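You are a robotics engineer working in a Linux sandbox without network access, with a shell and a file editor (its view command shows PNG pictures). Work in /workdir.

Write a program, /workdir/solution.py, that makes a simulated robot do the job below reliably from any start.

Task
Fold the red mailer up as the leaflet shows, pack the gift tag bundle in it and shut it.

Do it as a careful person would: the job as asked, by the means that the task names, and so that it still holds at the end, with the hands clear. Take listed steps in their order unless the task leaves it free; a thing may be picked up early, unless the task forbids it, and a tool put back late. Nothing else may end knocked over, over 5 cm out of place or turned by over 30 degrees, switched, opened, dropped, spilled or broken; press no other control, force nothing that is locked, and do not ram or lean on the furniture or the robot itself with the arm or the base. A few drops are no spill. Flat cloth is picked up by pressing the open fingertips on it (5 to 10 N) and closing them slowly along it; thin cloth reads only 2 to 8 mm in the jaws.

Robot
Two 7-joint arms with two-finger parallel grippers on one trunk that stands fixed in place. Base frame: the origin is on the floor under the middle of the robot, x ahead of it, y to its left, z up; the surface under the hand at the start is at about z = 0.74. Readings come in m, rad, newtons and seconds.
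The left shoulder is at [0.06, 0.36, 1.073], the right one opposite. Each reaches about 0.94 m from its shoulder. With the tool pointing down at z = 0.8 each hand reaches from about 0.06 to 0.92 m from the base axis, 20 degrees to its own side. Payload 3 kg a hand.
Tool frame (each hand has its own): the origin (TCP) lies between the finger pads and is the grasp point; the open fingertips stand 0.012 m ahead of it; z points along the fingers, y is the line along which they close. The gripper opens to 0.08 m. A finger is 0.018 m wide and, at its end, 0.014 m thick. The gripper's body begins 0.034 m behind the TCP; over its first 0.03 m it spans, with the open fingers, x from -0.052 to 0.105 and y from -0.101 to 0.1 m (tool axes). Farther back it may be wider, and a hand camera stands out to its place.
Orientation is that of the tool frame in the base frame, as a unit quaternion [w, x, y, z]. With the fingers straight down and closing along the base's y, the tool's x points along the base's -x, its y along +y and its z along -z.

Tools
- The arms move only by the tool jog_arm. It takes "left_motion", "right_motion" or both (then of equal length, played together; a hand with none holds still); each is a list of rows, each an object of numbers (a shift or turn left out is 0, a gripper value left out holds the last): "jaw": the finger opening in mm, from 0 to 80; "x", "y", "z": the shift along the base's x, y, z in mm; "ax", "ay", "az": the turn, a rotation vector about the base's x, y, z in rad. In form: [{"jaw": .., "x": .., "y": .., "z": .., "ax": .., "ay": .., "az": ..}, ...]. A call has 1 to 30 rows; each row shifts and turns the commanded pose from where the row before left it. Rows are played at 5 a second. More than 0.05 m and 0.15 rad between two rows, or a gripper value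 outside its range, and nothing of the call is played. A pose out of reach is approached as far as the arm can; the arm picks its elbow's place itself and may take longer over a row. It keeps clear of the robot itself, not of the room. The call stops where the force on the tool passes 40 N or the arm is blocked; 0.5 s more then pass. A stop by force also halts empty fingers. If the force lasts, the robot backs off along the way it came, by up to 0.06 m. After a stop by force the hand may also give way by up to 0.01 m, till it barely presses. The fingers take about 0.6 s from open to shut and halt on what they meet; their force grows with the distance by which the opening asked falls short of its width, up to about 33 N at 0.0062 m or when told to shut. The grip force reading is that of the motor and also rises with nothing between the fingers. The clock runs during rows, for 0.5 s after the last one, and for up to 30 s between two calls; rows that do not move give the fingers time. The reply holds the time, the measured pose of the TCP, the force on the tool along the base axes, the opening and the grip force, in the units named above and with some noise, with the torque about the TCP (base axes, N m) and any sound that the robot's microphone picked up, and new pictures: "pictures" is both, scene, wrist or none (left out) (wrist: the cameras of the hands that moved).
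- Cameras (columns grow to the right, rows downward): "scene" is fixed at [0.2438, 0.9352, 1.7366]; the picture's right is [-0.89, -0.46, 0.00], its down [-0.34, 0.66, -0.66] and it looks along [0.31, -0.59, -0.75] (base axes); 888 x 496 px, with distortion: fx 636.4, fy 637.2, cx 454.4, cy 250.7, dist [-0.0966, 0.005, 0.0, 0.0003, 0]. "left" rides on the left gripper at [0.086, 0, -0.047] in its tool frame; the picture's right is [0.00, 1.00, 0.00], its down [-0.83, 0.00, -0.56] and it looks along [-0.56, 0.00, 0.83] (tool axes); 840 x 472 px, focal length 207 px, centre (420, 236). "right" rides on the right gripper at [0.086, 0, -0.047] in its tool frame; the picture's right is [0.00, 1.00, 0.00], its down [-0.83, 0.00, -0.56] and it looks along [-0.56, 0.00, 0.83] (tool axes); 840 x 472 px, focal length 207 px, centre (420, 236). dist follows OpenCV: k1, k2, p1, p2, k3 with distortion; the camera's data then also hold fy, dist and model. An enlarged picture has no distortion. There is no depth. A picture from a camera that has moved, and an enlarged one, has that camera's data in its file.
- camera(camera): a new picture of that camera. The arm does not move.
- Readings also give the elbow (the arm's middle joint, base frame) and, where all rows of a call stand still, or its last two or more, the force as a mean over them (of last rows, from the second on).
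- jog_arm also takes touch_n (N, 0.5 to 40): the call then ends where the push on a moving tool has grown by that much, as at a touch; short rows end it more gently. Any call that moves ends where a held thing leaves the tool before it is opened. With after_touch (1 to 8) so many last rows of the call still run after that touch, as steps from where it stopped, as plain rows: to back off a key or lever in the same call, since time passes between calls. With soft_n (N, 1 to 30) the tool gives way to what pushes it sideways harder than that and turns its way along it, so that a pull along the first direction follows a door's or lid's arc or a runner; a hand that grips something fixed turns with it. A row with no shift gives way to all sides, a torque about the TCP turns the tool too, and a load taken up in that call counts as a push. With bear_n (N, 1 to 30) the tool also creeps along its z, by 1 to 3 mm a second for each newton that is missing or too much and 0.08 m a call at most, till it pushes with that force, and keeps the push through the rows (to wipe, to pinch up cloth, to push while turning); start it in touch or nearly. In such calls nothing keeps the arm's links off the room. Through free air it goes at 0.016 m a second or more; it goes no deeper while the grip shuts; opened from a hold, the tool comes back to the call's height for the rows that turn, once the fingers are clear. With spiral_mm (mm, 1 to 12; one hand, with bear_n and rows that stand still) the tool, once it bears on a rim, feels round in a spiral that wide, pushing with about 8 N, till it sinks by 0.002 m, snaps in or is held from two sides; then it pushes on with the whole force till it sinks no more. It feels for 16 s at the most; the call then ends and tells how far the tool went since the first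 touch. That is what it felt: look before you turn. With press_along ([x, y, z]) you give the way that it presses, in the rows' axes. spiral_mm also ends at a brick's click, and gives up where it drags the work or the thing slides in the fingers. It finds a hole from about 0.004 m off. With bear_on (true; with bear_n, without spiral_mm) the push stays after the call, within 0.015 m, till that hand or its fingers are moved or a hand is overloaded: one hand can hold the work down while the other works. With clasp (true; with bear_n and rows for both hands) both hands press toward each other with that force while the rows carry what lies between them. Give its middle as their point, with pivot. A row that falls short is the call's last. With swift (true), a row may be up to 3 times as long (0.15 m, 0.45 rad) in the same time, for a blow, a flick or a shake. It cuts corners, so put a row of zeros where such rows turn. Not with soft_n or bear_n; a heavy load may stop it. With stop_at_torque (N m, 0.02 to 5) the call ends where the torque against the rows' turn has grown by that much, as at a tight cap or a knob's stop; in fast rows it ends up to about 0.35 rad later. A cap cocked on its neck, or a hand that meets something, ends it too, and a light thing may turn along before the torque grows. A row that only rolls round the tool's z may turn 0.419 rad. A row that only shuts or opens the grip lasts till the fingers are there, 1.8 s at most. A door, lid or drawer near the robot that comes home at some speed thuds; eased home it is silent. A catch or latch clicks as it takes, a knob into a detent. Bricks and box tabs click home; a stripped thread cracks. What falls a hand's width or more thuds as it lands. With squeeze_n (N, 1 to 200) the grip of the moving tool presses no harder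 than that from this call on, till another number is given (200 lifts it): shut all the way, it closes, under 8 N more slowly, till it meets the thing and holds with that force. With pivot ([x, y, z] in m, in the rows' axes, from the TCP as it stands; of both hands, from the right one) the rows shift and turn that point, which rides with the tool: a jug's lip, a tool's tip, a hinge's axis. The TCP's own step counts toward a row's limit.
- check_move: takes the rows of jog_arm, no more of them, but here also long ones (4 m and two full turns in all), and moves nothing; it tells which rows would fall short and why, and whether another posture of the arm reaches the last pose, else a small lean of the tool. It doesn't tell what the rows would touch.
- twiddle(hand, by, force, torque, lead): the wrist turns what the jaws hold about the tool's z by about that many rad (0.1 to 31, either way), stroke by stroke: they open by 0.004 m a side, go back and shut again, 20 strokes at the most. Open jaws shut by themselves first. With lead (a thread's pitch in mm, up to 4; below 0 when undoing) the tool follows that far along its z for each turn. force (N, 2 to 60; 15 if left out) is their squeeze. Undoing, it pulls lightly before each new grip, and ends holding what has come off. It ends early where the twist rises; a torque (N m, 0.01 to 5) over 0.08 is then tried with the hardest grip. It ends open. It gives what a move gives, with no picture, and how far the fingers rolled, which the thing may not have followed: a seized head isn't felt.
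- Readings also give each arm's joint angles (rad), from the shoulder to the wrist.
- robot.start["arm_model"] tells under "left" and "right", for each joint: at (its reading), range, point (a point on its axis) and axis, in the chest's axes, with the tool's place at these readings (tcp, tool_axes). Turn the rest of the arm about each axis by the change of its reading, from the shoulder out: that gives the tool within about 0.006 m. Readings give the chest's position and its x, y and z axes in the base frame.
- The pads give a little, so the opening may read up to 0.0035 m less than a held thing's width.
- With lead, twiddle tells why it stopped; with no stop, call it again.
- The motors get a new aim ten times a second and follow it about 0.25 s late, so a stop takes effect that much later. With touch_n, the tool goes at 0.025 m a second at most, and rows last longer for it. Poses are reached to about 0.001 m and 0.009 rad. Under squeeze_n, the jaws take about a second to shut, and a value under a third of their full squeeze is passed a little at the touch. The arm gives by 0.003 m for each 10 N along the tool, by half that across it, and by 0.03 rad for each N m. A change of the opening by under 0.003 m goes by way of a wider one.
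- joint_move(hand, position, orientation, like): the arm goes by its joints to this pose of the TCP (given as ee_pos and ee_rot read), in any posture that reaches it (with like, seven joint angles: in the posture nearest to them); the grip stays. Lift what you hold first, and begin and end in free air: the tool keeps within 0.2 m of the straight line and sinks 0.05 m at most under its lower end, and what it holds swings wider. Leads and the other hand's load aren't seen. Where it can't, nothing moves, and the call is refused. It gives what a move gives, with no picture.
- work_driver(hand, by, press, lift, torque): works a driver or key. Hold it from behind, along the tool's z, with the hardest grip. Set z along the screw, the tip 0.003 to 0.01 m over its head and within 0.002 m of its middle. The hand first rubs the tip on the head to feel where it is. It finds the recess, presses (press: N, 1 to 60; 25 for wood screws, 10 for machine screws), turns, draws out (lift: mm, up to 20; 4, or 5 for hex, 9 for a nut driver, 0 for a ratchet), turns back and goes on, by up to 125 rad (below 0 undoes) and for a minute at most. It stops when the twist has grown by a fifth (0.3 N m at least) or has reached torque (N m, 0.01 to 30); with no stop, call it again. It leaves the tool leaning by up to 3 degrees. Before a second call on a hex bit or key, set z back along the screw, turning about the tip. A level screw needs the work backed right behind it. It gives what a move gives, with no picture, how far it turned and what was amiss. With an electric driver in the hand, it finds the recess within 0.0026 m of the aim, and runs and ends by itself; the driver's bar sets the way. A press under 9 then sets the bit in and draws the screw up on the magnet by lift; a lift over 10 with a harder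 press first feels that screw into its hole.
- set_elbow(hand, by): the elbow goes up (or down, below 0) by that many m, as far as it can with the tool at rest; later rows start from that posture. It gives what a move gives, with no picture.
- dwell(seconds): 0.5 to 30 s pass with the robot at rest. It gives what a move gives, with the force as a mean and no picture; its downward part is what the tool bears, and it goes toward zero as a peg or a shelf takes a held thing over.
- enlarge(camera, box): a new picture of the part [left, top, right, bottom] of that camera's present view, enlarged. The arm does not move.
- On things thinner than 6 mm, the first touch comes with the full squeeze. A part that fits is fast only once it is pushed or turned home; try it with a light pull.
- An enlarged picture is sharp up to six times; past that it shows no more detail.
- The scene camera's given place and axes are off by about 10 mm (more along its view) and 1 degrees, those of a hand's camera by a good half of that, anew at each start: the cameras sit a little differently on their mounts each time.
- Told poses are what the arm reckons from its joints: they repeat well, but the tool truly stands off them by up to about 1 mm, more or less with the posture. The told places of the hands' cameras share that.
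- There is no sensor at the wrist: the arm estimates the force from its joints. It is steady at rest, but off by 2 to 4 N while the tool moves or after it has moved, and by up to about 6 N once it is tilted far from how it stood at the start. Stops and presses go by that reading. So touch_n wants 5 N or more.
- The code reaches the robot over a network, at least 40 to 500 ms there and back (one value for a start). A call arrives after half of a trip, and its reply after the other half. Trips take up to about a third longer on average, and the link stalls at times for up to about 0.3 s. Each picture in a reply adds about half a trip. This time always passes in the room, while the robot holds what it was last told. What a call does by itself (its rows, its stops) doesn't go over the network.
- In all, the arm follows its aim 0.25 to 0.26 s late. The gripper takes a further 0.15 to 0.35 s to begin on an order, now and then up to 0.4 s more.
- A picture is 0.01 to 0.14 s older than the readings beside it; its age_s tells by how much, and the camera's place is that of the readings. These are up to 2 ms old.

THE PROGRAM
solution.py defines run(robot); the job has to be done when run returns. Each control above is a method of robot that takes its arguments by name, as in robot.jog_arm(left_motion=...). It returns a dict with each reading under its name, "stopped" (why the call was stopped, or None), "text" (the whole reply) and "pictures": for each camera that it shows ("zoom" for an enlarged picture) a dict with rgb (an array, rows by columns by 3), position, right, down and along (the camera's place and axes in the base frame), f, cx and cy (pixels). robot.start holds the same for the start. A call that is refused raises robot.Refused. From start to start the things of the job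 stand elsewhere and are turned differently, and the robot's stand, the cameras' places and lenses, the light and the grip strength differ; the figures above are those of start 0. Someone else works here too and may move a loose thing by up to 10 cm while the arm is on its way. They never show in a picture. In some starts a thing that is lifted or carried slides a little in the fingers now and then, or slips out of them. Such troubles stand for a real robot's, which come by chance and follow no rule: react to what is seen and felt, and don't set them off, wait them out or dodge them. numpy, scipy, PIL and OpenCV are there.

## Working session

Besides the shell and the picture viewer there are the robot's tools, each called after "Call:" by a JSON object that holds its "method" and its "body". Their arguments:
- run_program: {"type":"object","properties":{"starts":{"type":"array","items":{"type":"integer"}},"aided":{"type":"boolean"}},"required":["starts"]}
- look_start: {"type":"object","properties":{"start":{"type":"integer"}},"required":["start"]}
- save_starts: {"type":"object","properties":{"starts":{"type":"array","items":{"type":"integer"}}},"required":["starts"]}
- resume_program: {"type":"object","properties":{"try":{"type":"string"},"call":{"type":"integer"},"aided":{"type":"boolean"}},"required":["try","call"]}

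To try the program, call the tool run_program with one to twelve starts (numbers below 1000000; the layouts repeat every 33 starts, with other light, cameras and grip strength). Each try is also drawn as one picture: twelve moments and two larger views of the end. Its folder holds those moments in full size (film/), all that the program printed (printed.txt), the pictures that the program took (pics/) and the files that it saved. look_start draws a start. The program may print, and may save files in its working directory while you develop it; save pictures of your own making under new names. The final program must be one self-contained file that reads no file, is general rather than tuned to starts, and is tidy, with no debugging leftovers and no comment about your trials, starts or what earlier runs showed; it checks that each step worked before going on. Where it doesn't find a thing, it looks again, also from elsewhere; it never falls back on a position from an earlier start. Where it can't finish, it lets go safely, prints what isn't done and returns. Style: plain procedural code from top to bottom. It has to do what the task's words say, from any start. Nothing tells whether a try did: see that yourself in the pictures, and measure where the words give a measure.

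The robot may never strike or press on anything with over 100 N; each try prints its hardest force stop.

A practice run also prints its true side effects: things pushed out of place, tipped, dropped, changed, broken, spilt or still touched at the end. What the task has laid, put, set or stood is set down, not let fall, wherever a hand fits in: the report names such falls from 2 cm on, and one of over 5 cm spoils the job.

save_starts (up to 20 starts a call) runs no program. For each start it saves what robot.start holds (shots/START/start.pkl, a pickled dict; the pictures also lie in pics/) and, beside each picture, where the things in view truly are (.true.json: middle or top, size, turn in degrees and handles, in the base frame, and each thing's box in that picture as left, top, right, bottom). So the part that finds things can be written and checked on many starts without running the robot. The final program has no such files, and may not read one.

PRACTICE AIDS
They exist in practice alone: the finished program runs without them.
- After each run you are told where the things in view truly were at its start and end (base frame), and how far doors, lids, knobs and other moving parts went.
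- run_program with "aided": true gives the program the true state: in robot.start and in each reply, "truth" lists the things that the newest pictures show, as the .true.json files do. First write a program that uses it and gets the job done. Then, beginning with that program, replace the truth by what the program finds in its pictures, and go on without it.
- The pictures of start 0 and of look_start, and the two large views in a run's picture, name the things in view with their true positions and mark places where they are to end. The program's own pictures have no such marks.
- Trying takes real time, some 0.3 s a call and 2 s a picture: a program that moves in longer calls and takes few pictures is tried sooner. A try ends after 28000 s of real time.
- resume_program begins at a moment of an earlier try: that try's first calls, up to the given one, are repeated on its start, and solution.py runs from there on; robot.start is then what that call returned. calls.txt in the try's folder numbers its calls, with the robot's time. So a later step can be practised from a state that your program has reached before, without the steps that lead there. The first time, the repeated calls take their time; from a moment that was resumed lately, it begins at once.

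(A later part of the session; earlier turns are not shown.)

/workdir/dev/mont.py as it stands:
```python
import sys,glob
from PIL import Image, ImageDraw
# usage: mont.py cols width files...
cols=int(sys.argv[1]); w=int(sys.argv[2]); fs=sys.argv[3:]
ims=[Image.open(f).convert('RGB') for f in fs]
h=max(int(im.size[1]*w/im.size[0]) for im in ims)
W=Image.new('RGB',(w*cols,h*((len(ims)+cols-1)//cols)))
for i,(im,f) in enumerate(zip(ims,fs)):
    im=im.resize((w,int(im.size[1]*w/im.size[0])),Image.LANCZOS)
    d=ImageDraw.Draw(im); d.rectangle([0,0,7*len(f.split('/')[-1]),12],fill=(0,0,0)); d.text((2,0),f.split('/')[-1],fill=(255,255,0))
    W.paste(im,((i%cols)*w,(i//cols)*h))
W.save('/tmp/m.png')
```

```bash
cd /workdir && cp solution.py dev/solution_080.py && cp -r src dev/src_080 && sed -n 380,720p solution.py
```

```text
def steps_across(view, axis, within):
    """Rise in brightness along x (axis 0) or y (axis 1) that runs straight across a part of GRID."""
    light = np.where(within & (from_above(view, 'red') == 0), from_above(view, 'light'), np.nan)
    rise = np.ma.masked_invalid(np.roll(light, -2, axis) - np.roll(light, 2, axis))
    return np.where(rise.count(1 - axis) > 40, np.ma.median(rise, 1 - axis).filled(0), 0)


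def find_table_edge(view):
    """The table's front edge: the long straight step from the dark floor up to its top."""
    rise = steps_across(view, 0, (GRID[0] < eye(view)[0][0] + 30) & (abs(GRID[1] - 50) < 400))
    peak = rise.argmax()
    weight = np.clip(rise - rise[peak] / 2, 0, None) * (abs(np.arange(len(rise)) - peak) < 5)
    return float(weight @ GRID[0][:, 0] / weight.sum()) if rise[peak] > 0.2 else None


def mismatch(view, pose, folds):
    """Number of pixels that are red outside the model's outline or not red inside it."""
    model = filled(view['red'].shape, [project(view, panel) for panel in panel_corners(pose, folds)])
    return abs(model - view['red'])[:CLEAR_ROWS].sum()


def find_bundle(view, edge, about, radius):
    """Pose of the bundle near a place: a tan block of its size with nothing like it round it."""
    yellow = from_above(view, 'yellow')
    on_mat = (GRID[0] > edge + 30) & (GRID[0] < edge + 420) & (abs(GRID[1]) < 450) & (from_above(view, 'red') == 0)
    if not on_mat.any():
        return None
    plain = np.percentile(yellow[on_mat], 35)
    tan = np.minimum(*(np.nan_to_num((from_above(view, 'yellow', height) - plain) * (1 - from_above(view, 'red', height)))
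                       for height in (0, 22)))
    tan = np.clip((tan - 0.12) / 0.2, 0, 1).astype(np.float32)
    allowed = (np.hypot(GRID[0] - about[0], GRID[1] - about[1]) < radius) & (abs(GRID[0] - edge - 225) < 225) & (abs(GRID[1]) < 450)
    flat, on_edge = (tan, 23), (np.minimum(2 * tan, 0.6), 11)
    found = []
    for yaw, (layer, cells) in itertools.product(range(-90, 90, 10), (flat, on_edge)):
        inner, outer = (filled((71, 71), [cv2.boxPoints(((35, 35), (39 + rim, cells + rim), 90 - yaw))]) for rim in (0, 19))
        ring = outer - cv2.dilate(inner, np.ones((7, 7)))
        score = cv2.filter2D(layer, -1, inner / inner.sum() - 1.5 * ring / ring.sum()) * allowed
        found.append((score.max(), GRID[0].flat[score.argmax()], GRID[1].flat[score.argmax()], yaw))
    score, *pose = max(found)
    if score < 0.4:
        return None
    points = np.column_stack([axis[cv2.blur(tan, (2, 2)) * tan > 0.4] for axis in GRID])
    points = points[(abs((points - pose[:2]) @ turn('z', pose[2])[:2, :2]) < (48, 33)).all(1)]
    centre, (length, width), yaw = cv2.minAreaRect(points.astype(np.float32))
    if length < width:
        length, width, yaw = width, length, yaw + 90
    return np.array([*centre, wrap(2 * yaw) / 2] if abs(length - 80) < 12 and abs(width - 48) < 10 else pose)


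# ---------------------------------------------------------------- shifting the mailer

def apart(pose, other):
    """How far the mailer's rim has to go from one pose to another."""
    return np.hypot(pose[0] - other[0], pose[1] - other[1]) + 2.8 * abs(wrap(pose[2] - other[2]))


def cage(pose, corner, leans, gap, heights=(0, 0)):
    """Waypoints that put the shut fingertips in opposite corners between an ear and a side wall."""
    ways = {}
    for hand, side, lean, height in zip(HANDS, (1, -1), leans, heights):
        sole = np.array([(x, y) for x in (0, 0 if lean else 18) for y in (-13.5, 13.5)]) @ turn('z', pose[2])[:2, :2]
        outward = side * np.array(corner)
        point = outward * (np.array([133.5, 51.5]) + gap - (outward * sole).min(0))
        ways[hand] = way(pose, (*point, height), 180 - pose[2], lean, HEEL, 0)
    return ways


def cage_in_reach(pose, corner, leans):
    tips = [point[0][:2] for point in cage(pose, corner, leans, 6).values()]
    across = (tips[0][1] - tips[1][1]) / np.linalg.norm(tips[0] - tips[1])
    return across > 0.26 and all(315 < np.linalg.norm(tip - SHOULDER[hand]) < REACH + 3.2 * lean and (not lean or tip[0] > 650)
                                 for hand, tip, lean in zip(HANDS, tips, leans))


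def plan_stroke(box, goal, edge):
    """The corners, leans and course of the stroke that brings the blank nearest to a goal."""
    need = wrap(goal[2] - box[2])
    middle = (np.clip(610, edge + 110, edge + 155), goal[1])
    courses = [[box, (*middle, box[2] + twist / 2), (*middle, box[2] + twist), (*goal[:2], box[2] + twist)][:3 + (twist == need)]
               for twist in (need, 0.75 * need, 0.5 * need, 0.25 * need, 0)]
    if abs(need) < 12:
        courses.append([box, (*goal[:2], box[2] + need)])
    strokes = []
    for course, corner, leans in itertools.product(courses, itertools.product((1, -1), repeat=2), ((0, 0), (24, 0), (0, 24))):
        poses = [box] + [pose for start, end in zip(course, course[1:]) for pose in np.linspace(start, end, int(apart(start, end) // 30) + 2)[1:]]
        poses = list(itertools.takewhile(lambda pose: cage_in_reach(pose, corner, leans), poses))
        if len(poses) > 1:
            left = 0.7 * apart(poses[-1], (*middle, goal[2])) + apart(poses[-1], goal) + 5 * abs(wrap(poses[-1][2] - goal[2]))
            strokes.append((left + max(leans) + len(poses), corner, leans, poses))
    if not strokes:
        raise Unfinished('the blank lies out of reach')
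    return min(strokes, key=lambda stroke: stroke[0])[1:]


def slide_blank(robot, corner, leans, poses, edge):
    """Slide the flat blank through poses, caged between two fingertips that skim the mat."""
    box = poses[0]

    def go(pose, gap, *levels, step):
        stations = [cage(pose, corner, leans, gap, level * np.ones(2)) for level in levels]
        move(robot, {hand: [station[hand] for station in stations] for hand in HANDS}, step=step)
        return np.array([(measured(hand)[0] + measured(hand)[1] @ HEEL)[2] - MAT for hand in HANDS])
    start = cage(box, corner, leans, 12)
    travel(robot, start, 150)
    go(box, 12, 30, 6, step=45)
    floor = go(box, 12, -1.5, step=1.2)
    if max(floor) > 1.5:
        raise Blocked
    floor = np.where([start[hand][0][0] < edge + 15 for hand in HANDS], 0.1, floor)
    level = floor + 1.5
    for pose, gap in [(box, gap) for gap in (12, 9, 5)] + [(pose, 1.5) for pose in poses]:
        height = go(pose, gap, level, step=6) - floor
        level = level + 0.7 - height + 0.3 * (height < 0.15)
    go(poses[-1], 6, 6, step=6)


def pinch_front_wall(robot, hand, box, u, az, lean=0):
    height = 37 if lean else 44          # upright fingers stay above a packed bundle

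    def at(z, jaw, v=-54):
        return way(box, (u, v, z), az, lean, TCP, jaw)
    travel(robot, {hand: at(0, 50, -75)})
    move(robot, {hand: [at(120, 50, -70), at(90, 50, -62), at(height, 50, -60), at(height, 25), at(height, 12)]}, step=25)
    move(robot, {hand: [at(height, 0)]})
    if now[hand + '_grip_force'] < 10 or not 0.0007 < now[hand + '_width'] < 0.004:
        raise Blocked


def release_front_wall(robot, hand):
    """Open an upright pinch; a wall that clings to a pad resists a dip, and is stripped off by a deeper one."""
    move(robot, {hand: [shifted(hand, 0, 20)] + [shifted(hand, 0, 30)] * 2 + [shifted(hand, [0, 0, -6])] * 2})
    for _ in range(3):
        if now[hand + '_wrist_force'][2] < 8:
            break
        move(robot, {hand: [shifted(hand, [0, 0, -4], jaw) for jaw in (30, 8, 8, 8, 30, 30, 30)]})


def carry(robot, box, goal, edge):
    """Slide the mailer to a goal by its front wall, turning it where it has room."""
    twist = wrap(goal[2] - box[2])
    room = min(max(edge + 135, goal[0]), 680), min(goal[1], 180)
    course = [box, (*room, box[2] + 0.1 * twist), (*room, box[2] + 0.85 * twist)] if abs(twist) > 20 else [box]
    course.append((*goal[:2], box[2] + twist))
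    poses = [pose for start, end in zip(course, course[1:]) for pose in np.linspace(start, end, int(apart(start, end) // 50) + 2)[1:]]
    pinch_front_wall(robot, 'right', box, -33, 0)
    move(robot, {'right': [way(pose, (-33, -54, 45), 0, spot=TCP) for pose in poses] + [way(poses[-1], (-33, -54, 44), 0, spot=TCP)]}, step=20)
    release_front_wall(robot, 'right')


# ---------------------------------------------------------------- folding

def press(robot, hand, box, point, az, lean, depth):
    """Set the open fingertips on the mailer's floor and push on."""
    def at(z):
        return way(box, (*point, z), az, lean, HEEL, 80)
    travel(robot, {hand: at(0)}, 150)
    move(robot, {hand: [at(40), at(10)]})
    move(robot, {hand: [at(4), at(1), bear_down(hand, depth, at(1))]}, step=3)


def raise_front_wall(robot, box):
    """The wall overhangs the table: hook it from below and bend it well past upright."""
    def at(v, z, lean=18):
        return way(box, (30, v, z), -90, lean, NOSE, 0)

    def on(angle, radius=38):
        return at(-53.5 - radius * np.cos(np.radians(angle)), 0.8 + radius * np.sin(np.radians(angle)), 18 + max(0, angle - 60) / 15)
    press(robot, 'left', box, (-25, 20), 90, 24, 7)
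    travel(robot, {'right': at(-118, 0)}, 100)
    move(robot, {'right': [at(-118, -24), at(-106, -24)]}, step=25)
    move(robot, {'right': [at(-101, -24), at(-96, -8), at(-91, 8), at(-86, 19), *map(on, (55, 70, 90, 115, 140))]}, step=6)
    move(robot, {'right': [on(150), on(156)] + [on(162)] * 15}, step=3)
    move(robot, {'right': [on(140), on(120), on(100, 39), on(80, 41), at(-85, 45), at(-110, 70)]}, step=12)


def raise_back_wall(robot, box):
    """The lid overhangs the table: plough under it, climb down to the wall and bend that.

    The hand that holds the floor has to make room for the last push; it then fences the front wall,
    coming from far out in case the sprung wall has shoved the mailer forward.
    """
    def at(v, z, lean):
        return way(box, (-42, v, z), 90 - 10 * np.clip((v - 100) / 130, 0, 1), lean, NOSE, 0)

    def on(angle, radius, lean, hinge=53.5):
        return at(hinge + radius * np.cos(np.radians(angle)), 0.8 + radius * np.sin(np.radians(angle)), lean)

    def fence(v, z, lean=24):
        return way(box, (0, v, z), -90, lean, HEEL)
    press(robot, 'right', box, (0, -19), -90, 29, 10)
    travel(robot, {'left': at(272, 0, 45)}, 100)
    move(robot, {'left': [at(272, 20, 45), at(272, -8, 45), at(258, -8, 45)]}, step=25)
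    move(robot, {'left': [at(250, -8, 45), at(246, 4, 45), at(244, 25, 45)]}, step=4)
    move(robot, {'left': [*(on(angle, 191 - angle / 12, 45) for angle in range(15, 76, 10)), on(90, 184, 47),
                          on(88, 115, 47), at(78, 100, 32), at(88, 46, 32),
                          on(65, 47, 39), on(80, 47, 38), on(100, 46, 37), on(122, 45, 36), on(143, 44, 33)]}, step=12)
    move(robot, {'right': [shifted('right', [0, 0, 5]), fence(-25, 15, 29), fence(-46, 44, 26), fence(-52, 60),
                           fence(-150, 60), fence(-150, 8), fence(-82, 6)]}, step=12)
    move(robot, {'left': [on(150, 44, 26, 51)] + [on(158, 44, 26, 51)] * 20}, step=3)
    move(robot, {'left': [on(140, 44, 30, 51), on(120, 45, 33, 51), on(100, 45, 36, 51), on(80, 46, 38, 51),
                          at(95, 48, 38), at(140, 60, 38)]}, step=12)
    move(robot, {'right': [fence(-110, 12)]})


def mirrored(box, side, point, az, lean, spot=TIP, jaw=None):
    """Waypoint for the mailer's right side (1) or, mirrored, for its left side (-1)."""
    return way(box, (side * point[0], *point[1:]), az if side > 0 else 180 - az, lean, (spot[0], side * spot[1], spot[2]), jaw)


def hands_for(side):
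    """The hand that works on a side of the mailer, and the one that holds."""
    return ('right', 'left') if side > 0 else ('left', 'right')


def fold_ears(robot, box, side):
    """Push the front and the back ear of a side in over the floor, well past square."""
    hand, holder = hands_for(side)

    def front(u, v):
        return mirrored(box, side, (u, v, 30), 0, 30, (-9, -40, 12), 80)

    def back(u, v, az, lean=25, z=26):
        return mirrored(box, side, (u, v, z), az, lean, (0, 47, 12), 80)
    pinch_front_wall(robot, holder, box, -59 * side, 90 + 90 * side, 33)
    travel(robot, {hand: front(112, -95)})
    move(robot, {hand: [front(112, -95)]})
    move(robot, {hand: [front(112, -62), front(108, -42), front(95, -30), front(80, -22), front(64, -25), front(54, -33), front(50, -41)]}, step=10)
    move(robot, {hand: [front(54, -30), front(66, -20), front(95, -20), front(140, -20),
                        back(165, 30, -40, 22), back(165, 92, -45, 30), back(120, 92, -45, 30)]}, step=30)
    move(robot, {hand: [back(122, 70, -45, 28), back(121, 50, -58), back(112, 30, -76), back(97, 20, -80), back(80, 18, -80, 24),
                        back(63, 24, -78, 22), back(57, 29, -78, 22)]}, step=10)
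    move(robot, {hand: [back(63, 22, -78, 22), back(80, 17, -78, 23), back(110, 13, -78, 23), back(150, 0, -60, 23), back(160, 0, -60, 23, 70)]}, step=20)
    let_go(robot, holder)


def rock_mailer(robot, box, side):
    """Tip the mailer over a side crease and back, which leaves that side flap standing off the mat."""
    holder = hands_for(side)[1]
    grip, crease = aim[holder], place(box, (85.85 * side, 0, 0.8))

    def rocked(angle):
        rot = turn('z', box[2]) @ turn('y', side * angle) @ turn('z', -box[2])
        return crease + rot @ (grip[0] - crease) - [0, 0, angle / 12], rot @ grip[1], None
    move(robot, {holder: [rocked(angle) for angle in (7, 15, 25, 35, 45, 55, 62, 62, 62, 62, 45, 30, 15, 2)]}, step=20)
    move(robot, {holder: [(*grip, 12)] * 5})
    move(robot, {holder: [(*grip, 0)] * 2})


def right_back_wall(robot, box, side):
    """Draw the lid forward: a back wall that leans away lifts its ear into the side wall's fold."""
    hand = hands_for(side)[0]

    def at(v, z):
        return mirrored(box, side, (55, v, z), 0, 40, jaw=80)
    travel(robot, {hand: at(108, 225)})
    move(robot, {hand: [at(108, 172)]})
    move(robot, {hand: [at(-5, 172)] * 4 + [at(65, 172), at(65, 230)]}, step=12)


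def roll_side_wall(robot, box, side, curled):
    """Swing the side flap up, then over the ears and down inside; a curled flap needs a tighter arc."""
    hand = hands_for(side)[0]

    def at(u, z, az=0, lean=30, jaw=0):
        return mirrored(box, side, (u, -12, z), az, lean, (0, jaw / 2 + 7, 12), jaw)
    if curled:
        rise = [at(140, 18), at(118, 24), at(104, 38), at(97, 52, -15, 30, 20), at(92, 64, -25, 30, 46), at(81, 70, -35, 28, 46)]
    else:
        rise = [at(178, 20), at(168, 38), at(154, 56), at(137, 71), at(118, 79, -15, 30, 20), at(97, 80, -25, 30, 46), at(81, 77, -35, 28, 46)]
    travel(robot, {hand: at(260, 18)}, 120)
    move(robot, {hand: [at(225, 18), at(195, 18)]}, step=30)
    move(robot, {hand: rise + [at(66, 70, -55, 22, 46), at(55, 61, -75, 14, 46), *(at(u, z, -90, 5, 46) for u, z in ((50, 54), (48, 42), (48, 34)))]}, step=8)
    for jaw, z in ((35, 32), (35, 24), (32, 17), (27, 12), (20, 13), (13, 14), (0, 15)):
        move(robot, {hand: [mirrored(box, side, (min(83.6, 88 - jaw / 2), -12, z), -90, 0, jaw=jaw)] * 2}, step=4)
    if now[hand + '_width'] < 0.0045:
        raise Blocked


def lock_side_wall(robot, box, side):
    """Press the ridge down with the palm, the wall between the pads, until both tabs click."""
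    hand = hands_for(side)[0]

    def astride(z, jaw):
        return mirrored(box, side, (83.6, -12, z), -90, 0, jaw=jaw)
    for depth in (3, 6, 9, 12) + (3, 6, 9, 12, 15, 18) * 2:
        if depth == 3:
            move(robot, {hand: [astride(15, 0)] * 2 + [astride(15, 9)] * 3}, squeeze_n=200)
        move(robot, {hand: [(*bear_down(hand, depth, astride(8, 9))[:2], 9)] * 2}, step=4, squeeze_n=200)
        if heard.count('click') < 2:
            move(robot, {hand: [shifted(hand, 0, 0)] * 2}, squeeze_n=8)
        if heard.count('click') >= 2:
            break
    move(robot, {hand: [astride(8, 60)] * 4 + [astride(100, 60)]}, squeeze_n=200)


def close_side(robot, box, side, standing, first):
    holder = hands_for(side)[1]
    pinch_front_wall(robot, holder, box, -59 * side, 90 + 90 * side, 33)
    if standing < 15:
        rock_mailer(robot, box, side)
        box = (*place(box, (2 * side, 0, 0))[:2], box[2])
    move(robot, {holder: [bear_down(holder, 3)]}, step=4)
    if first:
        right_back_wall(robot, box, side)
    roll_side_wall(robot, box, side, standing > 35)
    move(robot, {holder: [bear_down(holder, -3)]})
    lock_side_wall(robot, box, side)
    let_go(robot, holder)


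def fold_wing(robot, box, side):
    """Swing a lid wing round with one fingertip, then squeeze it flat so that it stays square."""
    hand, holder = hands_for(side)

    def at(u, v, z=102, jaw=80):
        return mirrored(box, side, (u, v, z), 0, 62, (0, jaw / 2, 12), jaw)

    def on(angle):
        return at(80 + 29 * np.cos(np.radians(angle)), 57 - 29 * np.sin(np.radians(angle)))
    pinch_front_wall(robot, holder, box, -33 * side, 90 + 90 * side)
    travel(robot, {hand: at(165, 88, 170)})
    move(robot, {hand: [at(165, 88), at(110, 88)]}, step=25)
    move(robot, {hand: [on(angle) for angle in range(0, 141, 20)]}, step=7)
    for jaw, v in ((58, 44), (36, 48), (18, 53), (0, 60)):
        move(robot, {hand: [shifted(hand, 0, jaw)] * 3})
        move(robot, {hand: [at(55, v, jaw=jaw)]})
    move(robot, {hand: [at(55, 60, jaw=0)] * 5})
    doubled = 0.003 < now[hand + '_width'] < 0.009
    move(robot, {hand: [at(55, 44, jaw=30)] * 2 + [at(60, 20, jaw=70)] * 2})
    move(robot, {hand: [at(80, 2), at(115, 0), at(165, 0)]}, step=14)
    release_front_wall(robot, holder)
    if not doubled:
        raise Blocked


def shut_lid(robot, box):
    """Lower the lid, bend the tuck flap over the front wall, lift it in behind that and press."""
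    def front(v, z, lean=30):
```

```bash
cd /workdir && sed -n 720,1030p solution.py
```

```text
    def front(v, z, lean=30):
        return way(box, (0, v, z), -90, lean, NOSE, 80)

    def back(v, z, lean, spot=NOSE):
        return way(box, (0, v, z), 90, lean, spot, 80)

    def on(angle):
        return back(53.5 - 37 * np.cos(np.radians(angle)), 51.6 + 37 * np.sin(np.radians(angle)), 26 + angle / 4.5)

    def hinge(lean, depth):
        return bear_down('left', depth, back(49, 52, lean, (6, 0, 12)))
    travel(robot, {'left': back(110, 0, 47), 'right': front(-135, 0, 40)})
    move(robot, {'left': [back(110, 88, 47), back(90, 88, 47), back(75, 88, 47)],
                 'right': [front(-135, 42, 40), front(-70, 42, 40), front(-56, 42, 40)]}, step=20)
    move(robot, {'left': [on(angle) for angle in (95, 80, 65, 50, 38)]}, step=5)
    move(robot, {'right': [front(-135, 42, 40), front(-135, 80)]})
    move(robot, {'left': [on(angle) for angle in (25, 12, 8)]}, step=4)
    move(robot, {'right': [front(-78, 90), front(-78, 58)]}, step=20)
    move(robot, {'left': [shifted('left', [0, 0, 12]), hinge(38, -12), hinge(38, 0)]}, step=10)
    move(robot, {'left': [hinge(38, 7)]}, step=3)
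    move(robot, {'right': [front(-78, 48), front(-76, 38), front(-71, 31), front(-63, 30), front(-58, 40), front(-56, 51), front(-54, 62),
                           front(-51, 72), front(-47, 79)]}, step=4)
    move(robot, {'right': [front(-44, 77), front(-44, 77), front(-46, 66)]}, step=3)
    move(robot, {'left': [hinge(30, 10), hinge(21, 10)]}, step=3, spin=0.07)
    move(robot, {'right': [front(-48, 61), front(-56, 62), front(-66, 64)]}, step=4)
    move(robot, {'left': [hinge(21, 0), hinge(24, -10), back(90, 110, 30)], 'right': [front(-66, 70), front(-66, 85), front(-66, 105)]}, step=15)
    press_lid(robot, box)


def press_lid(robot, box):
    def at(z):
        return way(box, (0, -42, z), -90, 20, HEEL, 80)
    travel(robot, {'right': at(0)}, 110)
    move(robot, {'right': [at(90), at(56)]}, step=5)
    move(robot, {'right': [at(50)] + [at(47)] * 10 + [at(60)]}, step=3)


# ---------------------------------------------------------------- the bundle

def draw_bundle_in(robot, bundle):
    """Draw a far bundle toward the shoulder with the fingertips on its top."""
    inward = SHOULDER['right'] - bundle[:2]
    pose = (*bundle[:2], np.degrees(np.arctan2(inward[1], inward[0])))

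    def at(along, z):
        return way(pose, (along, 0, z), 0, 33, HEEL, 0)
    travel(robot, {'right': at(5, 0)}, 90)
    move(robot, {'right': [at(5, 32)]}, step=20)
    move(robot, {'right': [at(5, 21), at(6, 18)]}, step=3)
    move(robot, {'right': [at(np.linalg.norm(inward) - REACH + 50, 19)]}, step=6)


def draw_bundle_off(robot, box, u, v):
    """Draw the bundle off the right side wall, inward or outward, with a fingertip on its top; one on edge falls flat."""
    def at(u, z):
        return way(box, (u, min(v, 3), z), -90, 4, (0, 47, 12), 80)
    start, goal = (max(u + 4, 122), max(u + 50, 205)) if u > 86 else (min(u, 58), 8)
    park(robot, 'right')
    pinch_front_wall(robot, 'left', box, -59, 180, 33)
    travel(robot, {'right': at(start, 0)}, 120)
    move(robot, {'right': [at(start, 80)]}, step=25)
    with contextlib.suppress(Blocked):
        move(robot, {'right': [at(start, 18)]}, step=3, touch_n=6)
    top = aim['right'][0][2] - at(start, 0)[0][2]
    move(robot, {'right': [at(start, top - 3), at(goal, top - 3)]}, step=4)
    let_go(robot, 'left')


def over_bundle(bundle, z, jaw=None):
    return way(bundle, (0, 0, z), 180, 4, jaw=jaw)


def set_bundle_down(robot, floor):
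    """Lower the bundle, if it is still in the fingers, until it rests on something."""
    if now['right_width'] > 0.015:
        with contextlib.suppress(Blocked):
            move(robot, {'right': [shifted('right', [0, 0, MAT + floor + 21 - aim['right'][0][2]])]}, step=4, tries=0, touch_n=12)
    move(robot, {'right': [shifted('right', 0, 66)] * 3}, squeeze_n=200)


def check_grip():
    if not 0.044 < now['right_width'] < 0.053:
        raise Blocked


def move_bundle(robot, bundle, edge, route, floor):
    """Take the bundle across its width, carry it along a route of (pose, height of the fingertips) and set it down."""
    travel(robot, {'right': over_bundle(bundle, 0, 80)}, 120)
    seen = find_bundle(photograph(robot), edge, bundle, 40)
    if seen is None:
        raise Blocked
    seen[2] = bundle[2] + wrap(2 * (seen[2] - bundle[2])) / 2
    move(robot, {'right': [over_bundle(seen, 34)]}, step=25)
    move(robot, {'right': [over_bundle(seen, 9)]}, step=5, touch_n=12)
    move(robot, {'right': [over_bundle(seen, 9, 55)] * 2 + [over_bundle(seen, 9, 0)] * 2}, squeeze_n=20)
    (first, height), last = route[0], route[-1][0]
    try:
        check_grip()
        travel(robot, {'right': over_bundle(first, 0)}, height + 12)
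        check_grip()
        move(robot, {'right': [*(over_bundle(*stop) for stop in route[1:]), over_bundle(last, floor + 20)]}, step=20, tries=0)
        check_grip()
    finally:
        set_bundle_down(robot, floor)
    move(robot, {'right': [over_bundle(last, 110)]})
    travel(robot, {'right': over_bundle(first, 0)}, 120)


# ---------------------------------------------------------------- looking

def photograph(robot):
    note(robot.camera(camera='right'))
    return make_view(now['pictures']['right'])


def look(robot, target, height, az):
    """Picture of the mat round a target, with the right hand's camera standing toward az of it."""
    spot = np.array(target[:2]) + (0.38 * height - 86) * turn('z', az)[:2, 0] - SHOULDER['right']
    spot = SHOULDER['right'] + spot * min(1, 710 / np.linalg.norm(spot))
    travel(robot, {'right': way((*spot, 0), (0, 0, height - 47), az, spot=TCP, jaw=80)})
    return photograph(robot)


def survey(robot):
    """Find the blank and the table's edge, and true up the camera on the blank from several sides."""
    for target in ((660, 0), (700, 150), (600, -100)):
        views = [look(robot, target, 420, 180)]
        pose = search_mailer(views[0], {}, np.array(target), range(-180, 180, 6))
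        views += [look(robot, pose, 300, -90), look(robot, (target[0] - 100, pose[1]), 400, 0), look(robot, pose, 275, -60)]
        mount[:] = 0
        pose, _, share = fit_mailer(views, pose, {}, calibrate=True)
        edge = find_table_edge(views[2])
        if share > 0.8 and edge:
            return dict(pose=pose, folds={}, fixed={}), edge
    raise Unfinished('the blank or the edge of the table was not found; nothing is done')


def observe(robot, mailer, *outcomes, from_behind=False):
    """Measure the mailer's pose and folds; outcomes are the folds that the last step may have left."""
    pose = mailer['pose']
    leans = [{'back': 86, 'lid': lid} for lid in (-17, -7, 3)] if 'flap' in mailer['fixed'] else [{}]      # of a lid that stands open
    for height, aside in ((300, 0), (300, 0), (420, 40), (300, -40), (420, -60), (300, 20)):
        views = [look(robot, pose, height, -110 + wrap(2 * (pose[2] + 110)) / 2 + aside)]
        if from_behind:
            views.append(look(robot, place(pose, (-15, 25, 0)), 275, pose[2] + 130))
        fits = []
        for outcome, lean in itertools.product((*outcomes, {}), leans):
            folds = {**mailer['folds'], **lean, **outcome, **mailer['fixed']}
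            rough = search_mailer(views[0], folds, np.array(pose[:2]), pose[2] + np.arange(-120, 121, 6))
            fit = fit_mailer(views, rough, folds, [name for name in folds if name not in mailer['fixed']])
            fits.append((sum(mismatch(view, *fit[:2]) for view in views), *fit))
        _, found, folds, share = min(fits, key=lambda fit: fit[0])
        if share > 0.6 and apart(found, pose) < 90:
            mailer.update(pose=found, folds=folds)
            return park(robot, 'right')
        if share > 0.4:
            pose = found
    raise Unfinished('the mailer could not be made out')


def locate_bundle(robot, edge, about):
    """Look for the bundle where it should be, then over the whole mat."""
    for target, height, az, radius in ((about, 300, 180, 170), ((edge + 260, -100), 420, 180, 330), ((edge + 220, -200), 420, -90, 330),
                                       ((edge + 220, 150), 420, -90, 350)):
        bundle = find_bundle(look(robot, target, height, az), edge, target, radius)
        if bundle is not None:
            return bundle
    raise Unfinished('the gift tag bundle was not found')


def fetch_bundle(robot, edge, bundle, route, floor):
    """Move the bundle, or first draw it into reach; returns where it lies then and whether it was set down as planned."""
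    if np.linalg.norm(bundle[:2] - SHOULDER['right']) > REACH:
        attempt(robot, draw_bundle_in, bundle)
        return locate_bundle(robot, edge, bundle), False
    laid = attempt(robot, move_bundle, bundle, edge, route, floor)
    return locate_bundle(robot, edge, route[-1][0] if laid else bundle), laid


# ---------------------------------------------------------------- the job

def station(name, edge):
    """Where the mailer has to lie for a step, so that both arms have room and reach."""
    return {'front': (edge + 59, 335 - edge / 2, -90), 'back': (edge + 100, np.interp(edge, (350, 450, 550), (295, 145, 80)), 24),
            'sides': (np.clip(640, edge + 130, edge + 252), 15, -90), 'lid': (edge + 165, 15, 0)}[name]


def lies_at(mailer, goal, along_x=8, along_y=22, twist=5):
    pose = mailer['pose']
    return abs(pose[0] - goal[0]) < along_x and abs(pose[1] - goal[1]) < along_y and abs(wrap(pose[2] - goal[2])) < twist


def fold(mailer, name):
    return mailer['folds'].get(name, 0)


def carry_to(robot, mailer, goal, edge, *limits):
    for _ in until(lambda: lies_at(mailer, goal, *limits), 3, 'the mailer could not be shifted'):
        if attempt(robot, carry, mailer['pose'], goal, edge):
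            mailer['pose'] = goal
        observe(robot, mailer)


def clear_bundle(robot, mailer, edge):
    """Set the bundle aside if it lies where the blank has to turn; returns where it is."""
    corners = np.vstack(panel_corners(mailer['pose'], {}))
    aside = np.array([edge + 60, min(-245, corners[corners[:, 0] < edge + 150, 1].min(initial=0) - 60), 0])
    bundle = locate_bundle(robot, edge, (edge + 280, mailer['pose'][1] - 230))
    for _ in until(lambda: bundle[0] < aside[0] + 30 and bundle[1] < aside[1] + 20, 5, 'the bundle could not be moved out of the way'):
        bundle, _ = fetch_bundle(robot, edge, bundle, [(aside, 33)], 0)
    return bundle


def fold_up(robot, mailer, edge):
    """Leaflet steps 2 to 5: front and back wall, the four ears, each side wall up and rolled in."""
    goal = station('front', edge)
    for _ in until(lambda: fold(mailer, 'front') > 65, 3, 'the front wall is not up'):
        for _ in until(lambda: lies_at(mailer, goal) or fold(mailer, 'front') > 10, 7, 'the blank could not be slid to the edge'):
            stroke = plan_stroke(mailer['pose'], goal, edge)
            if attempt(robot, slide_blank, *stroke, edge):
                mailer['pose'] = stroke[2][-1]
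            observe(robot, mailer)
        attempt(robot, raise_front_wall, mailer['pose'])
        observe(robot, mailer, {'front': 80}, {'front': 40})
    for _ in until(lambda: fold(mailer, 'back') > 76, 3, 'the back wall is not up'):
        carry_to(robot, mailer, station('back', edge), edge)
        attempt(robot, raise_back_wall, mailer['pose'])
        observe(robot, mailer, *({'back': back, 'lid': lid, 'flap': 0} for back, lid in ((85, -15), (63, -12), (40, 0))))
    mailer['fixed']['flap'] = 3
    goal = station('sides', edge)
    for side in (1, -1):
        front, back = ('front ear', side), ('back ear', side)
        for _ in until(lambda: min(fold(mailer, front), fold(mailer, back)) > 45, 3, 'the ears are not folded in'):
            carry_to(robot, mailer, goal, edge, 18, 25, 8)
            attempt(robot, fold_ears, mailer['pose'], side)
            observe(robot, mailer, {front: 70, back: 70}, {front: 70}, {back: 70})
    for side in (-1, 1):
        wall = [(name, side) for name in ('outer', 'ridge', 'inner')]
        heard.clear()
        for _ in until(lambda: wall[0] in mailer['fixed'], 3, 'a side wall is not locked'):
            carry_to(robot, mailer, goal, edge, 18, 25, 8)
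            attempt(robot, close_side, mailer['pose'], side, fold(mailer, wall[0]), side < 0)
            if heard.count('click') >= 2:
                mailer['fixed'].update(dict.fromkeys([*wall, ('front ear', side), ('back ear', side), 'front'], 90))
            observe(robot, mailer, *(dict.fromkeys(wall, angle) for angle in (90, 45)), {wall[0]: 25})


def pack(robot, mailer, edge, bundle):
    """Lay the bundle on the mailer's floor, coming in low over the right side wall."""
    def offset():
        return (bundle[:2] - mailer['pose'][:2]) @ turn('z', mailer['pose'][2])[:2, :2]

    def inside():
        room = np.array([58, 49.5]) - abs(turn('z', bundle[2] - mailer['pose'][2])[:2, :2]) @ (40.5, 24.5)
        return all(abs(offset()) < room)
    bundle = locate_bundle(robot, edge, bundle)
    for _ in range(8):
        box, (u, v) = mailer['pose'], offset()
        if 22 < u < 170 and abs(v) < 90:        # no room for a finger between the bundle and the wall
            attempt(robot, draw_bundle_off, box, u, v)
            bundle, laid = locate_bundle(robot, edge, bundle), False
        else:
            stops = [(240, -30, 33 if u > 170 else 78), (150, -18, 68), (38, 2, 68), (0, 3, 24)]
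            if abs(u) < 80 and abs(v) < 50:     # within the walls already
                stops = stops[-1:]
            bundle, laid = fetch_bundle(robot, edge, bundle, [((*place(box, stop)[:2], box[2] + 90), stop[2]) for stop in stops], 1.6)
        observe(robot, mailer)
        if laid and inside():
            break
    if not inside():
        raise Unfinished('the gift tag bundle is not in the mailer')


def shut(robot, mailer, edge):
    """Leaflet steps 6 and 7: the wings, then the lid with its tuck flap."""
    for side in (1, -1):
        wing = ('wing', side)
        for _ in until(lambda: wing in mailer['fixed'], 3, 'a wing of the lid is not folded'):
            carry_to(robot, mailer, station('sides', edge), edge, 18, 35, 8)
            if attempt(robot, fold_wing, mailer['pose'], side):
                mailer['fixed'][wing] = 97
            observe(robot, mailer, {wing: 60})
    for _ in until(lambda: fold(mailer, 'lid') > 85 and fold(mailer, 'flap') > 65, 4, 'the lid is not shut'):
        carry_to(robot, mailer, station('lid', edge), edge, 30, 40, 12)
        attempt(robot, shut_lid, mailer['pose'])
        mailer['fixed'].pop('flap', None)
        observe(robot, mailer, *({'back': 90, 'lid': lid, 'flap': flap} for lid, flap in ((90, 90), (85, 40), (72, 95), (50, 60), (25, 25))),
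                from_behind=True)


def run(robot):
    note(robot.start)
    aim.update({hand: measured(hand) for hand in HANDS})
    left = ['folding', 'packing', 'shutting']
    try:
        park(robot, 'left')
        mailer, edge = survey(robot)
        bundle = clear_bundle(robot, mailer, edge)
        observe(robot, mailer)
        fold_up(robot, mailer, edge)
        left.pop(0)
        pack(robot, mailer, edge, bundle)
        left.pop(0)
        shut(robot, mailer, edge)
        print('The mailer is folded, packed and shut.')
    except (Unfinished, Blocked, robot.Refused) as fault:
        back_out(robot)
        print(f"Not done: {', '.join(left)} ({str(fault) or 'an arm was blocked'}).")
```

View /workdir/runs/080_start148/film.png

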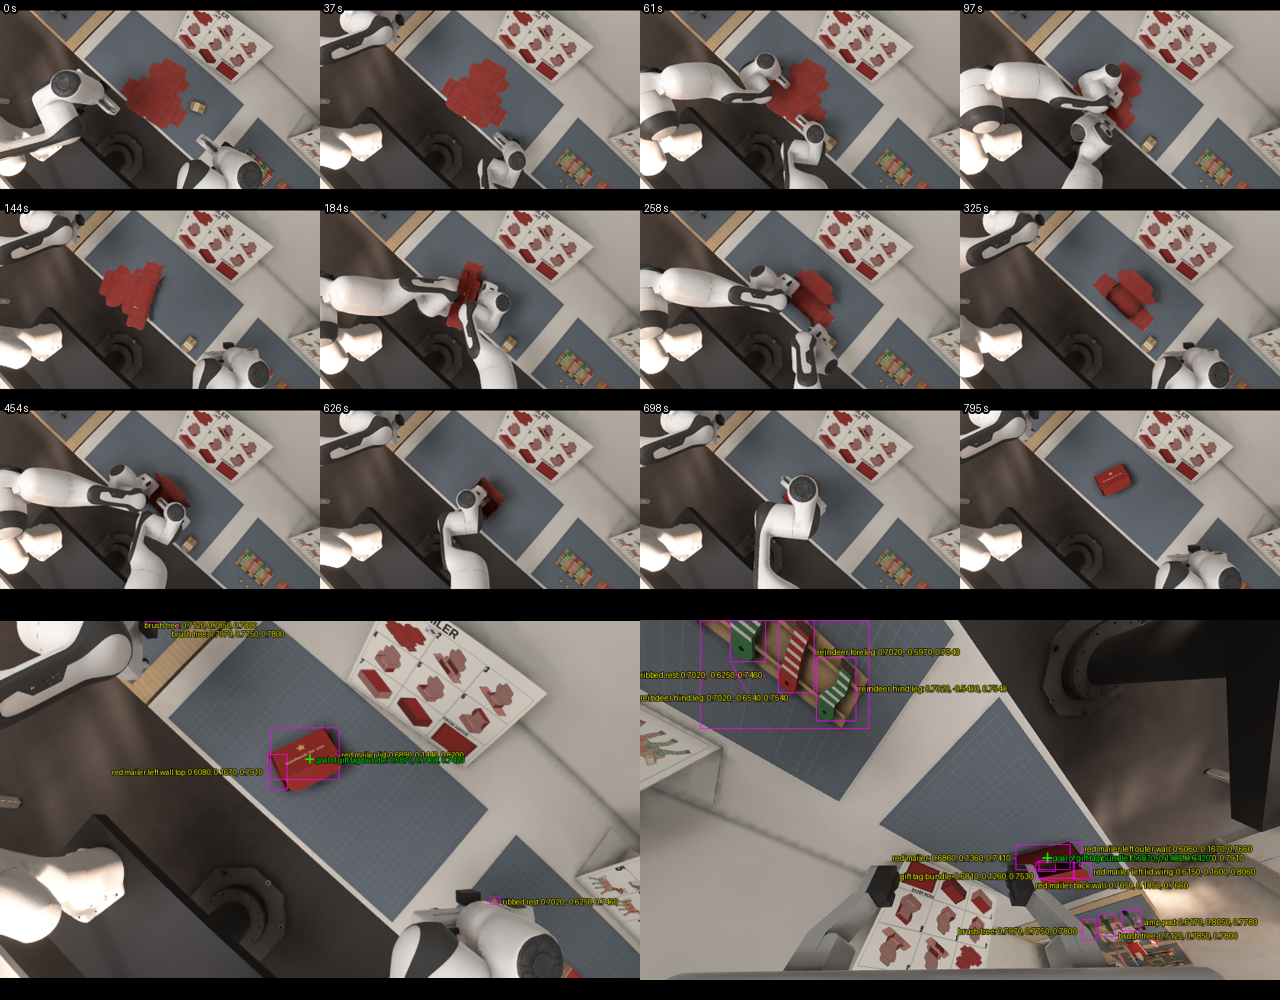

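```bash
cd /workdir && ls runs/080_start148; ls runs/080_start148/pics | grep png | tail -30; tail -90 runs/080_start148/calls.txt | cut -c1-220; cat dev/durs.py dev/picat.py
```

```text
calls.txt
film
film.png
pics
printed.txt
solution.py
000_scene.png
005_right.png
007_right.png
010_right.png
012_right.png
015_right.png
017_right.png
035_right.png
038_right.png
058_right.png
078_right.png
093_right.png
118_right.png
131_right.png
150_right.png
169_right.png
210_right.png
244_right.png
247_right.png
249_right.png
264_right.png
266_right.png
292_right.png
316_right.png
328_right.png
352_right.png
354_right.png
365_right.png
377_right.png
389_right.png
253 589.9 s jog_arm
254 591.5 s jog_arm
255 592.4 s jog_arm
256 594.1 s jog_arm
257 594.9 s jog_arm
258 596.6 s jog_arm
259 597.5 s jog_arm
260 599.8 s jog_arm
261 600.8 s jog_arm
262 602.5 s jog_arm
263 604.0 s jog_arm
264 606.5 s jog_arm
265 608.7 s jog_arm
266 610.6 s jog_arm
267 613.8 s jog_arm
268 616.4 s jog_arm
269 616.6 s camera
270 620.5 s jog_arm
271 623.1 s jog_arm
272 626.5 s jog_arm
273 627.8 s jog_arm
274 632.0 s jog_arm
275 634.1 s jog_arm
276 635.9 s jog_arm
277 640.2 s jog_arm
278 641.6 s joint_move
279 644.0 s jog_arm
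280 644.2 s camera
281 647.3 s jog_arm
282 650.6 s jog_arm
283 654.8 s jog_arm
284 657.9 s jog_arm
285 659.4 s jog_arm
286 661.0 s jog_arm
287 662.9 s jog_arm
288 664.9 s jog_arm
289 666.2 s jog_arm
290 672.3 s jog_arm
291 674.4 s jog_arm
292 676.0 s jog_arm
293 678.3 s jog_arm
294 680.4 s jog_arm
295 682.5 s jog_arm
296 685.0 s jog_arm
297 689.1 s jog_arm
298 691.1 s jog_arm
299 694.3 s jog_arm
300 695.7 s joint_move
301 698.2 s jog_arm
302 698.5 s camera
303 701.0 s jog_arm
304 701.2 s camera
305 705.8 s jog_arm
306 710.1 s jog_arm
307 712.7 s jog_arm
308 714.5 s jog_arm
309 716.2 s jog_arm
310 718.1 s jog_arm
311 719.8 s jog_arm
312 721.7 s jog_arm
313 726.0 s jog_arm
314 728.4 s jog_arm
315 728.6 s camera
316 731.5 s jog_arm
317 735.7 s jog_arm
318 738.3 s jog_arm
319 740.0 s jog_arm
320 741.7 s jog_arm
321 743.5 s jog_arm
322 745.3 s jog_arm
323 746.9 s jog_arm
324 751.2 s jog_arm
325 755.0 s jog_arm
326 755.2 s camera
327 759.4 s jog_arm
328 763.7 s jog_arm
329 766.8 s jog_arm
330 768.1 s jog_arm
331 770.7 s jog_arm
332 772.4 s jog_arm
333 774.0 s jog_arm
334 775.9 s jog_arm
335 780.9 s jog_arm
336 784.1 s jog_arm
337 784.3 s camera
338 787.6 s jog_arm
339 789.6 s jog_arm
340 791.2 s jog_arm
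341 793.1 s jog_arm
342 794.9 s jog_arm
import sys
r, a, b = sys.argv[1], int(sys.argv[2]), int(sys.argv[3]); t0 = 0; out = []
for l in open('/workdir/runs/%s/calls.txt' % r):
    p = l.split()
    if not p[0].isdigit(): continue
    n, t = int(p[0]), float(p[1])
    if a <= n <= b: out.append('%d:%s' % (n, 'CAM' if p[3] == 'camera' else '%.1f%s' % (t - t0, 'J' if p[3] == 'joint_move' else '')))
    t0 = t
print(r, ' '.join(out))
import sys, glob
def picat(r, call):
    cams = [int(l.split()[0]) for l in open('/workdir/runs/%s/calls.txt' % r) if l.split()[-1] == 'camera']
    return sorted(glob.glob('/workdir/runs/%s/pics/*_right.png' % r))[-len(cams):][cams.index(call)]
if __name__ == '__main__': print(' '.join(picat(sys.argv[1], int(c)) for c in sys.argv[2:]))
```

```bash
cd /workdir && P=runs/080_start148/pics; python dev/mont.py 2 800 $P/292_right.png $P/316_right.png $P/328_right.png $P/352_right.png $P/354_right.png $P/365_right.png $P/377_right.png $P/389_right.png; python dev/durs.py 080_start148 200 342; python dev/durs.py 080_start147 230 312
```

```text
080_start148 200:3.3 201:CAM 202:5.7 203:1.9 204:CAM 205:2.7 206:CAM 207:2.0 208:1.6 209:2.9 210:1.3 211:1.2 212:3.8 213:1.2 214:1.7 215:1.3 216:1.9 217:1.7 218:2.4 219:2.5 220:CAM 221:3.8 222:CAM 223:3.1 224:3.1 225:3.2 226:1.2 227:3.9 228:3.1 229:4.4 230:1.9 231:1.7 232:1.7 233:0.8 234:1.7 235:0.9 236:2.1 237:0.8 238:1.7 239:1.5 240:2.5 241:2.2 242:1.9 243:3.0 244:1.3J 245:2.5 246:CAM 247:3.6 248:2.4 249:3.3 250:1.2 251:3.1 252:2.3 253:4.5 254:1.6 255:0.9 256:1.7 257:0.8 258:1.7 259:0.9 260:2.3 261:1.0 262:1.7 263:1.5 264:2.5 265:2.2 266:1.9 267:3.2 268:2.6 269:CAM 270:3.9 271:2.6 272:3.4 273:1.3 274:4.2 275:2.1 276:1.8 277:4.3 278:1.4J 279:2.4 280:CAM 281:3.1 282:3.3 283:4.2 284:3.1 285:1.5 286:1.6 287:1.9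 288:2.0 289:1.3 290:6.1 291:2.1 292:1.6 293:2.3 294:2.1 295:2.1 296:2.5 297:4.1 298:2.0 299:3.2 300:1.4J 301:2.5 302:CAM 303:2.5 304:CAM 305:4.6 306:4.3 307:2.6 308:1.8 309:1.7 310:1.9 311:1.7 312:1.9 313:4.3 314:2.4 315:CAM 316:2.9 317:4.2 318:2.6 319:1.7 320:1.7 321:1.8 322:1.8 323:1.6 324:4.3 325:3.8 326:CAM 327:4.2 328:4.3 329:3.1 330:1.3 331:2.6 332:1.7 333:1.6 334:1.9 335:5.0 336:3.2 337:CAM 338:3.3 339:2.0 340:1.6 341:1.9 342:1.8
080_start147 230:3.9 231:2.1J 232:3.1 233:3.3 234:1.1 235:3.2 236:2.3 237:4.5 238:1.7 239:0.9 240:1.6 241:0.9 242:1.7 243:0.9 244:1.9 245:0.9 246:1.7 247:1.4 248:2.5 249:2.3 250:1.9 251:3.1 252:2.5 253:CAM 254:3.8 255:2.5 256:3.3 257:1.1 258:3.2 259:2.3 260:4.5 261:1.7 262:0.9 263:1.7 264:0.8 265:6.1 266:0.9 267:2.3 268:1.0 269:1.7 270:1.5 271:2.5 272:2.5 273:1.9 274:3.3 275:2.6 276:CAM 277:3.9 278:2.6 279:3.2 280:1.3 281:4.9 282:1.9 283:1.8 284:4.3 285:1.7J 286:2.6 287:CAM 288:3.2 289:2.6 290:3.5 291:3.1 292:1.6 293:1.7 294:1.7 295:1.9 296:1.3 297:6.0 298:2.1 299:1.7 300:2.3 301:2.1 302:1.3 303:2.5 304:4.1 305:1.9 306:2.6 307:1.4J 308:2.5 309:CAM 310:2.6 311:CAM 312:4.7
```

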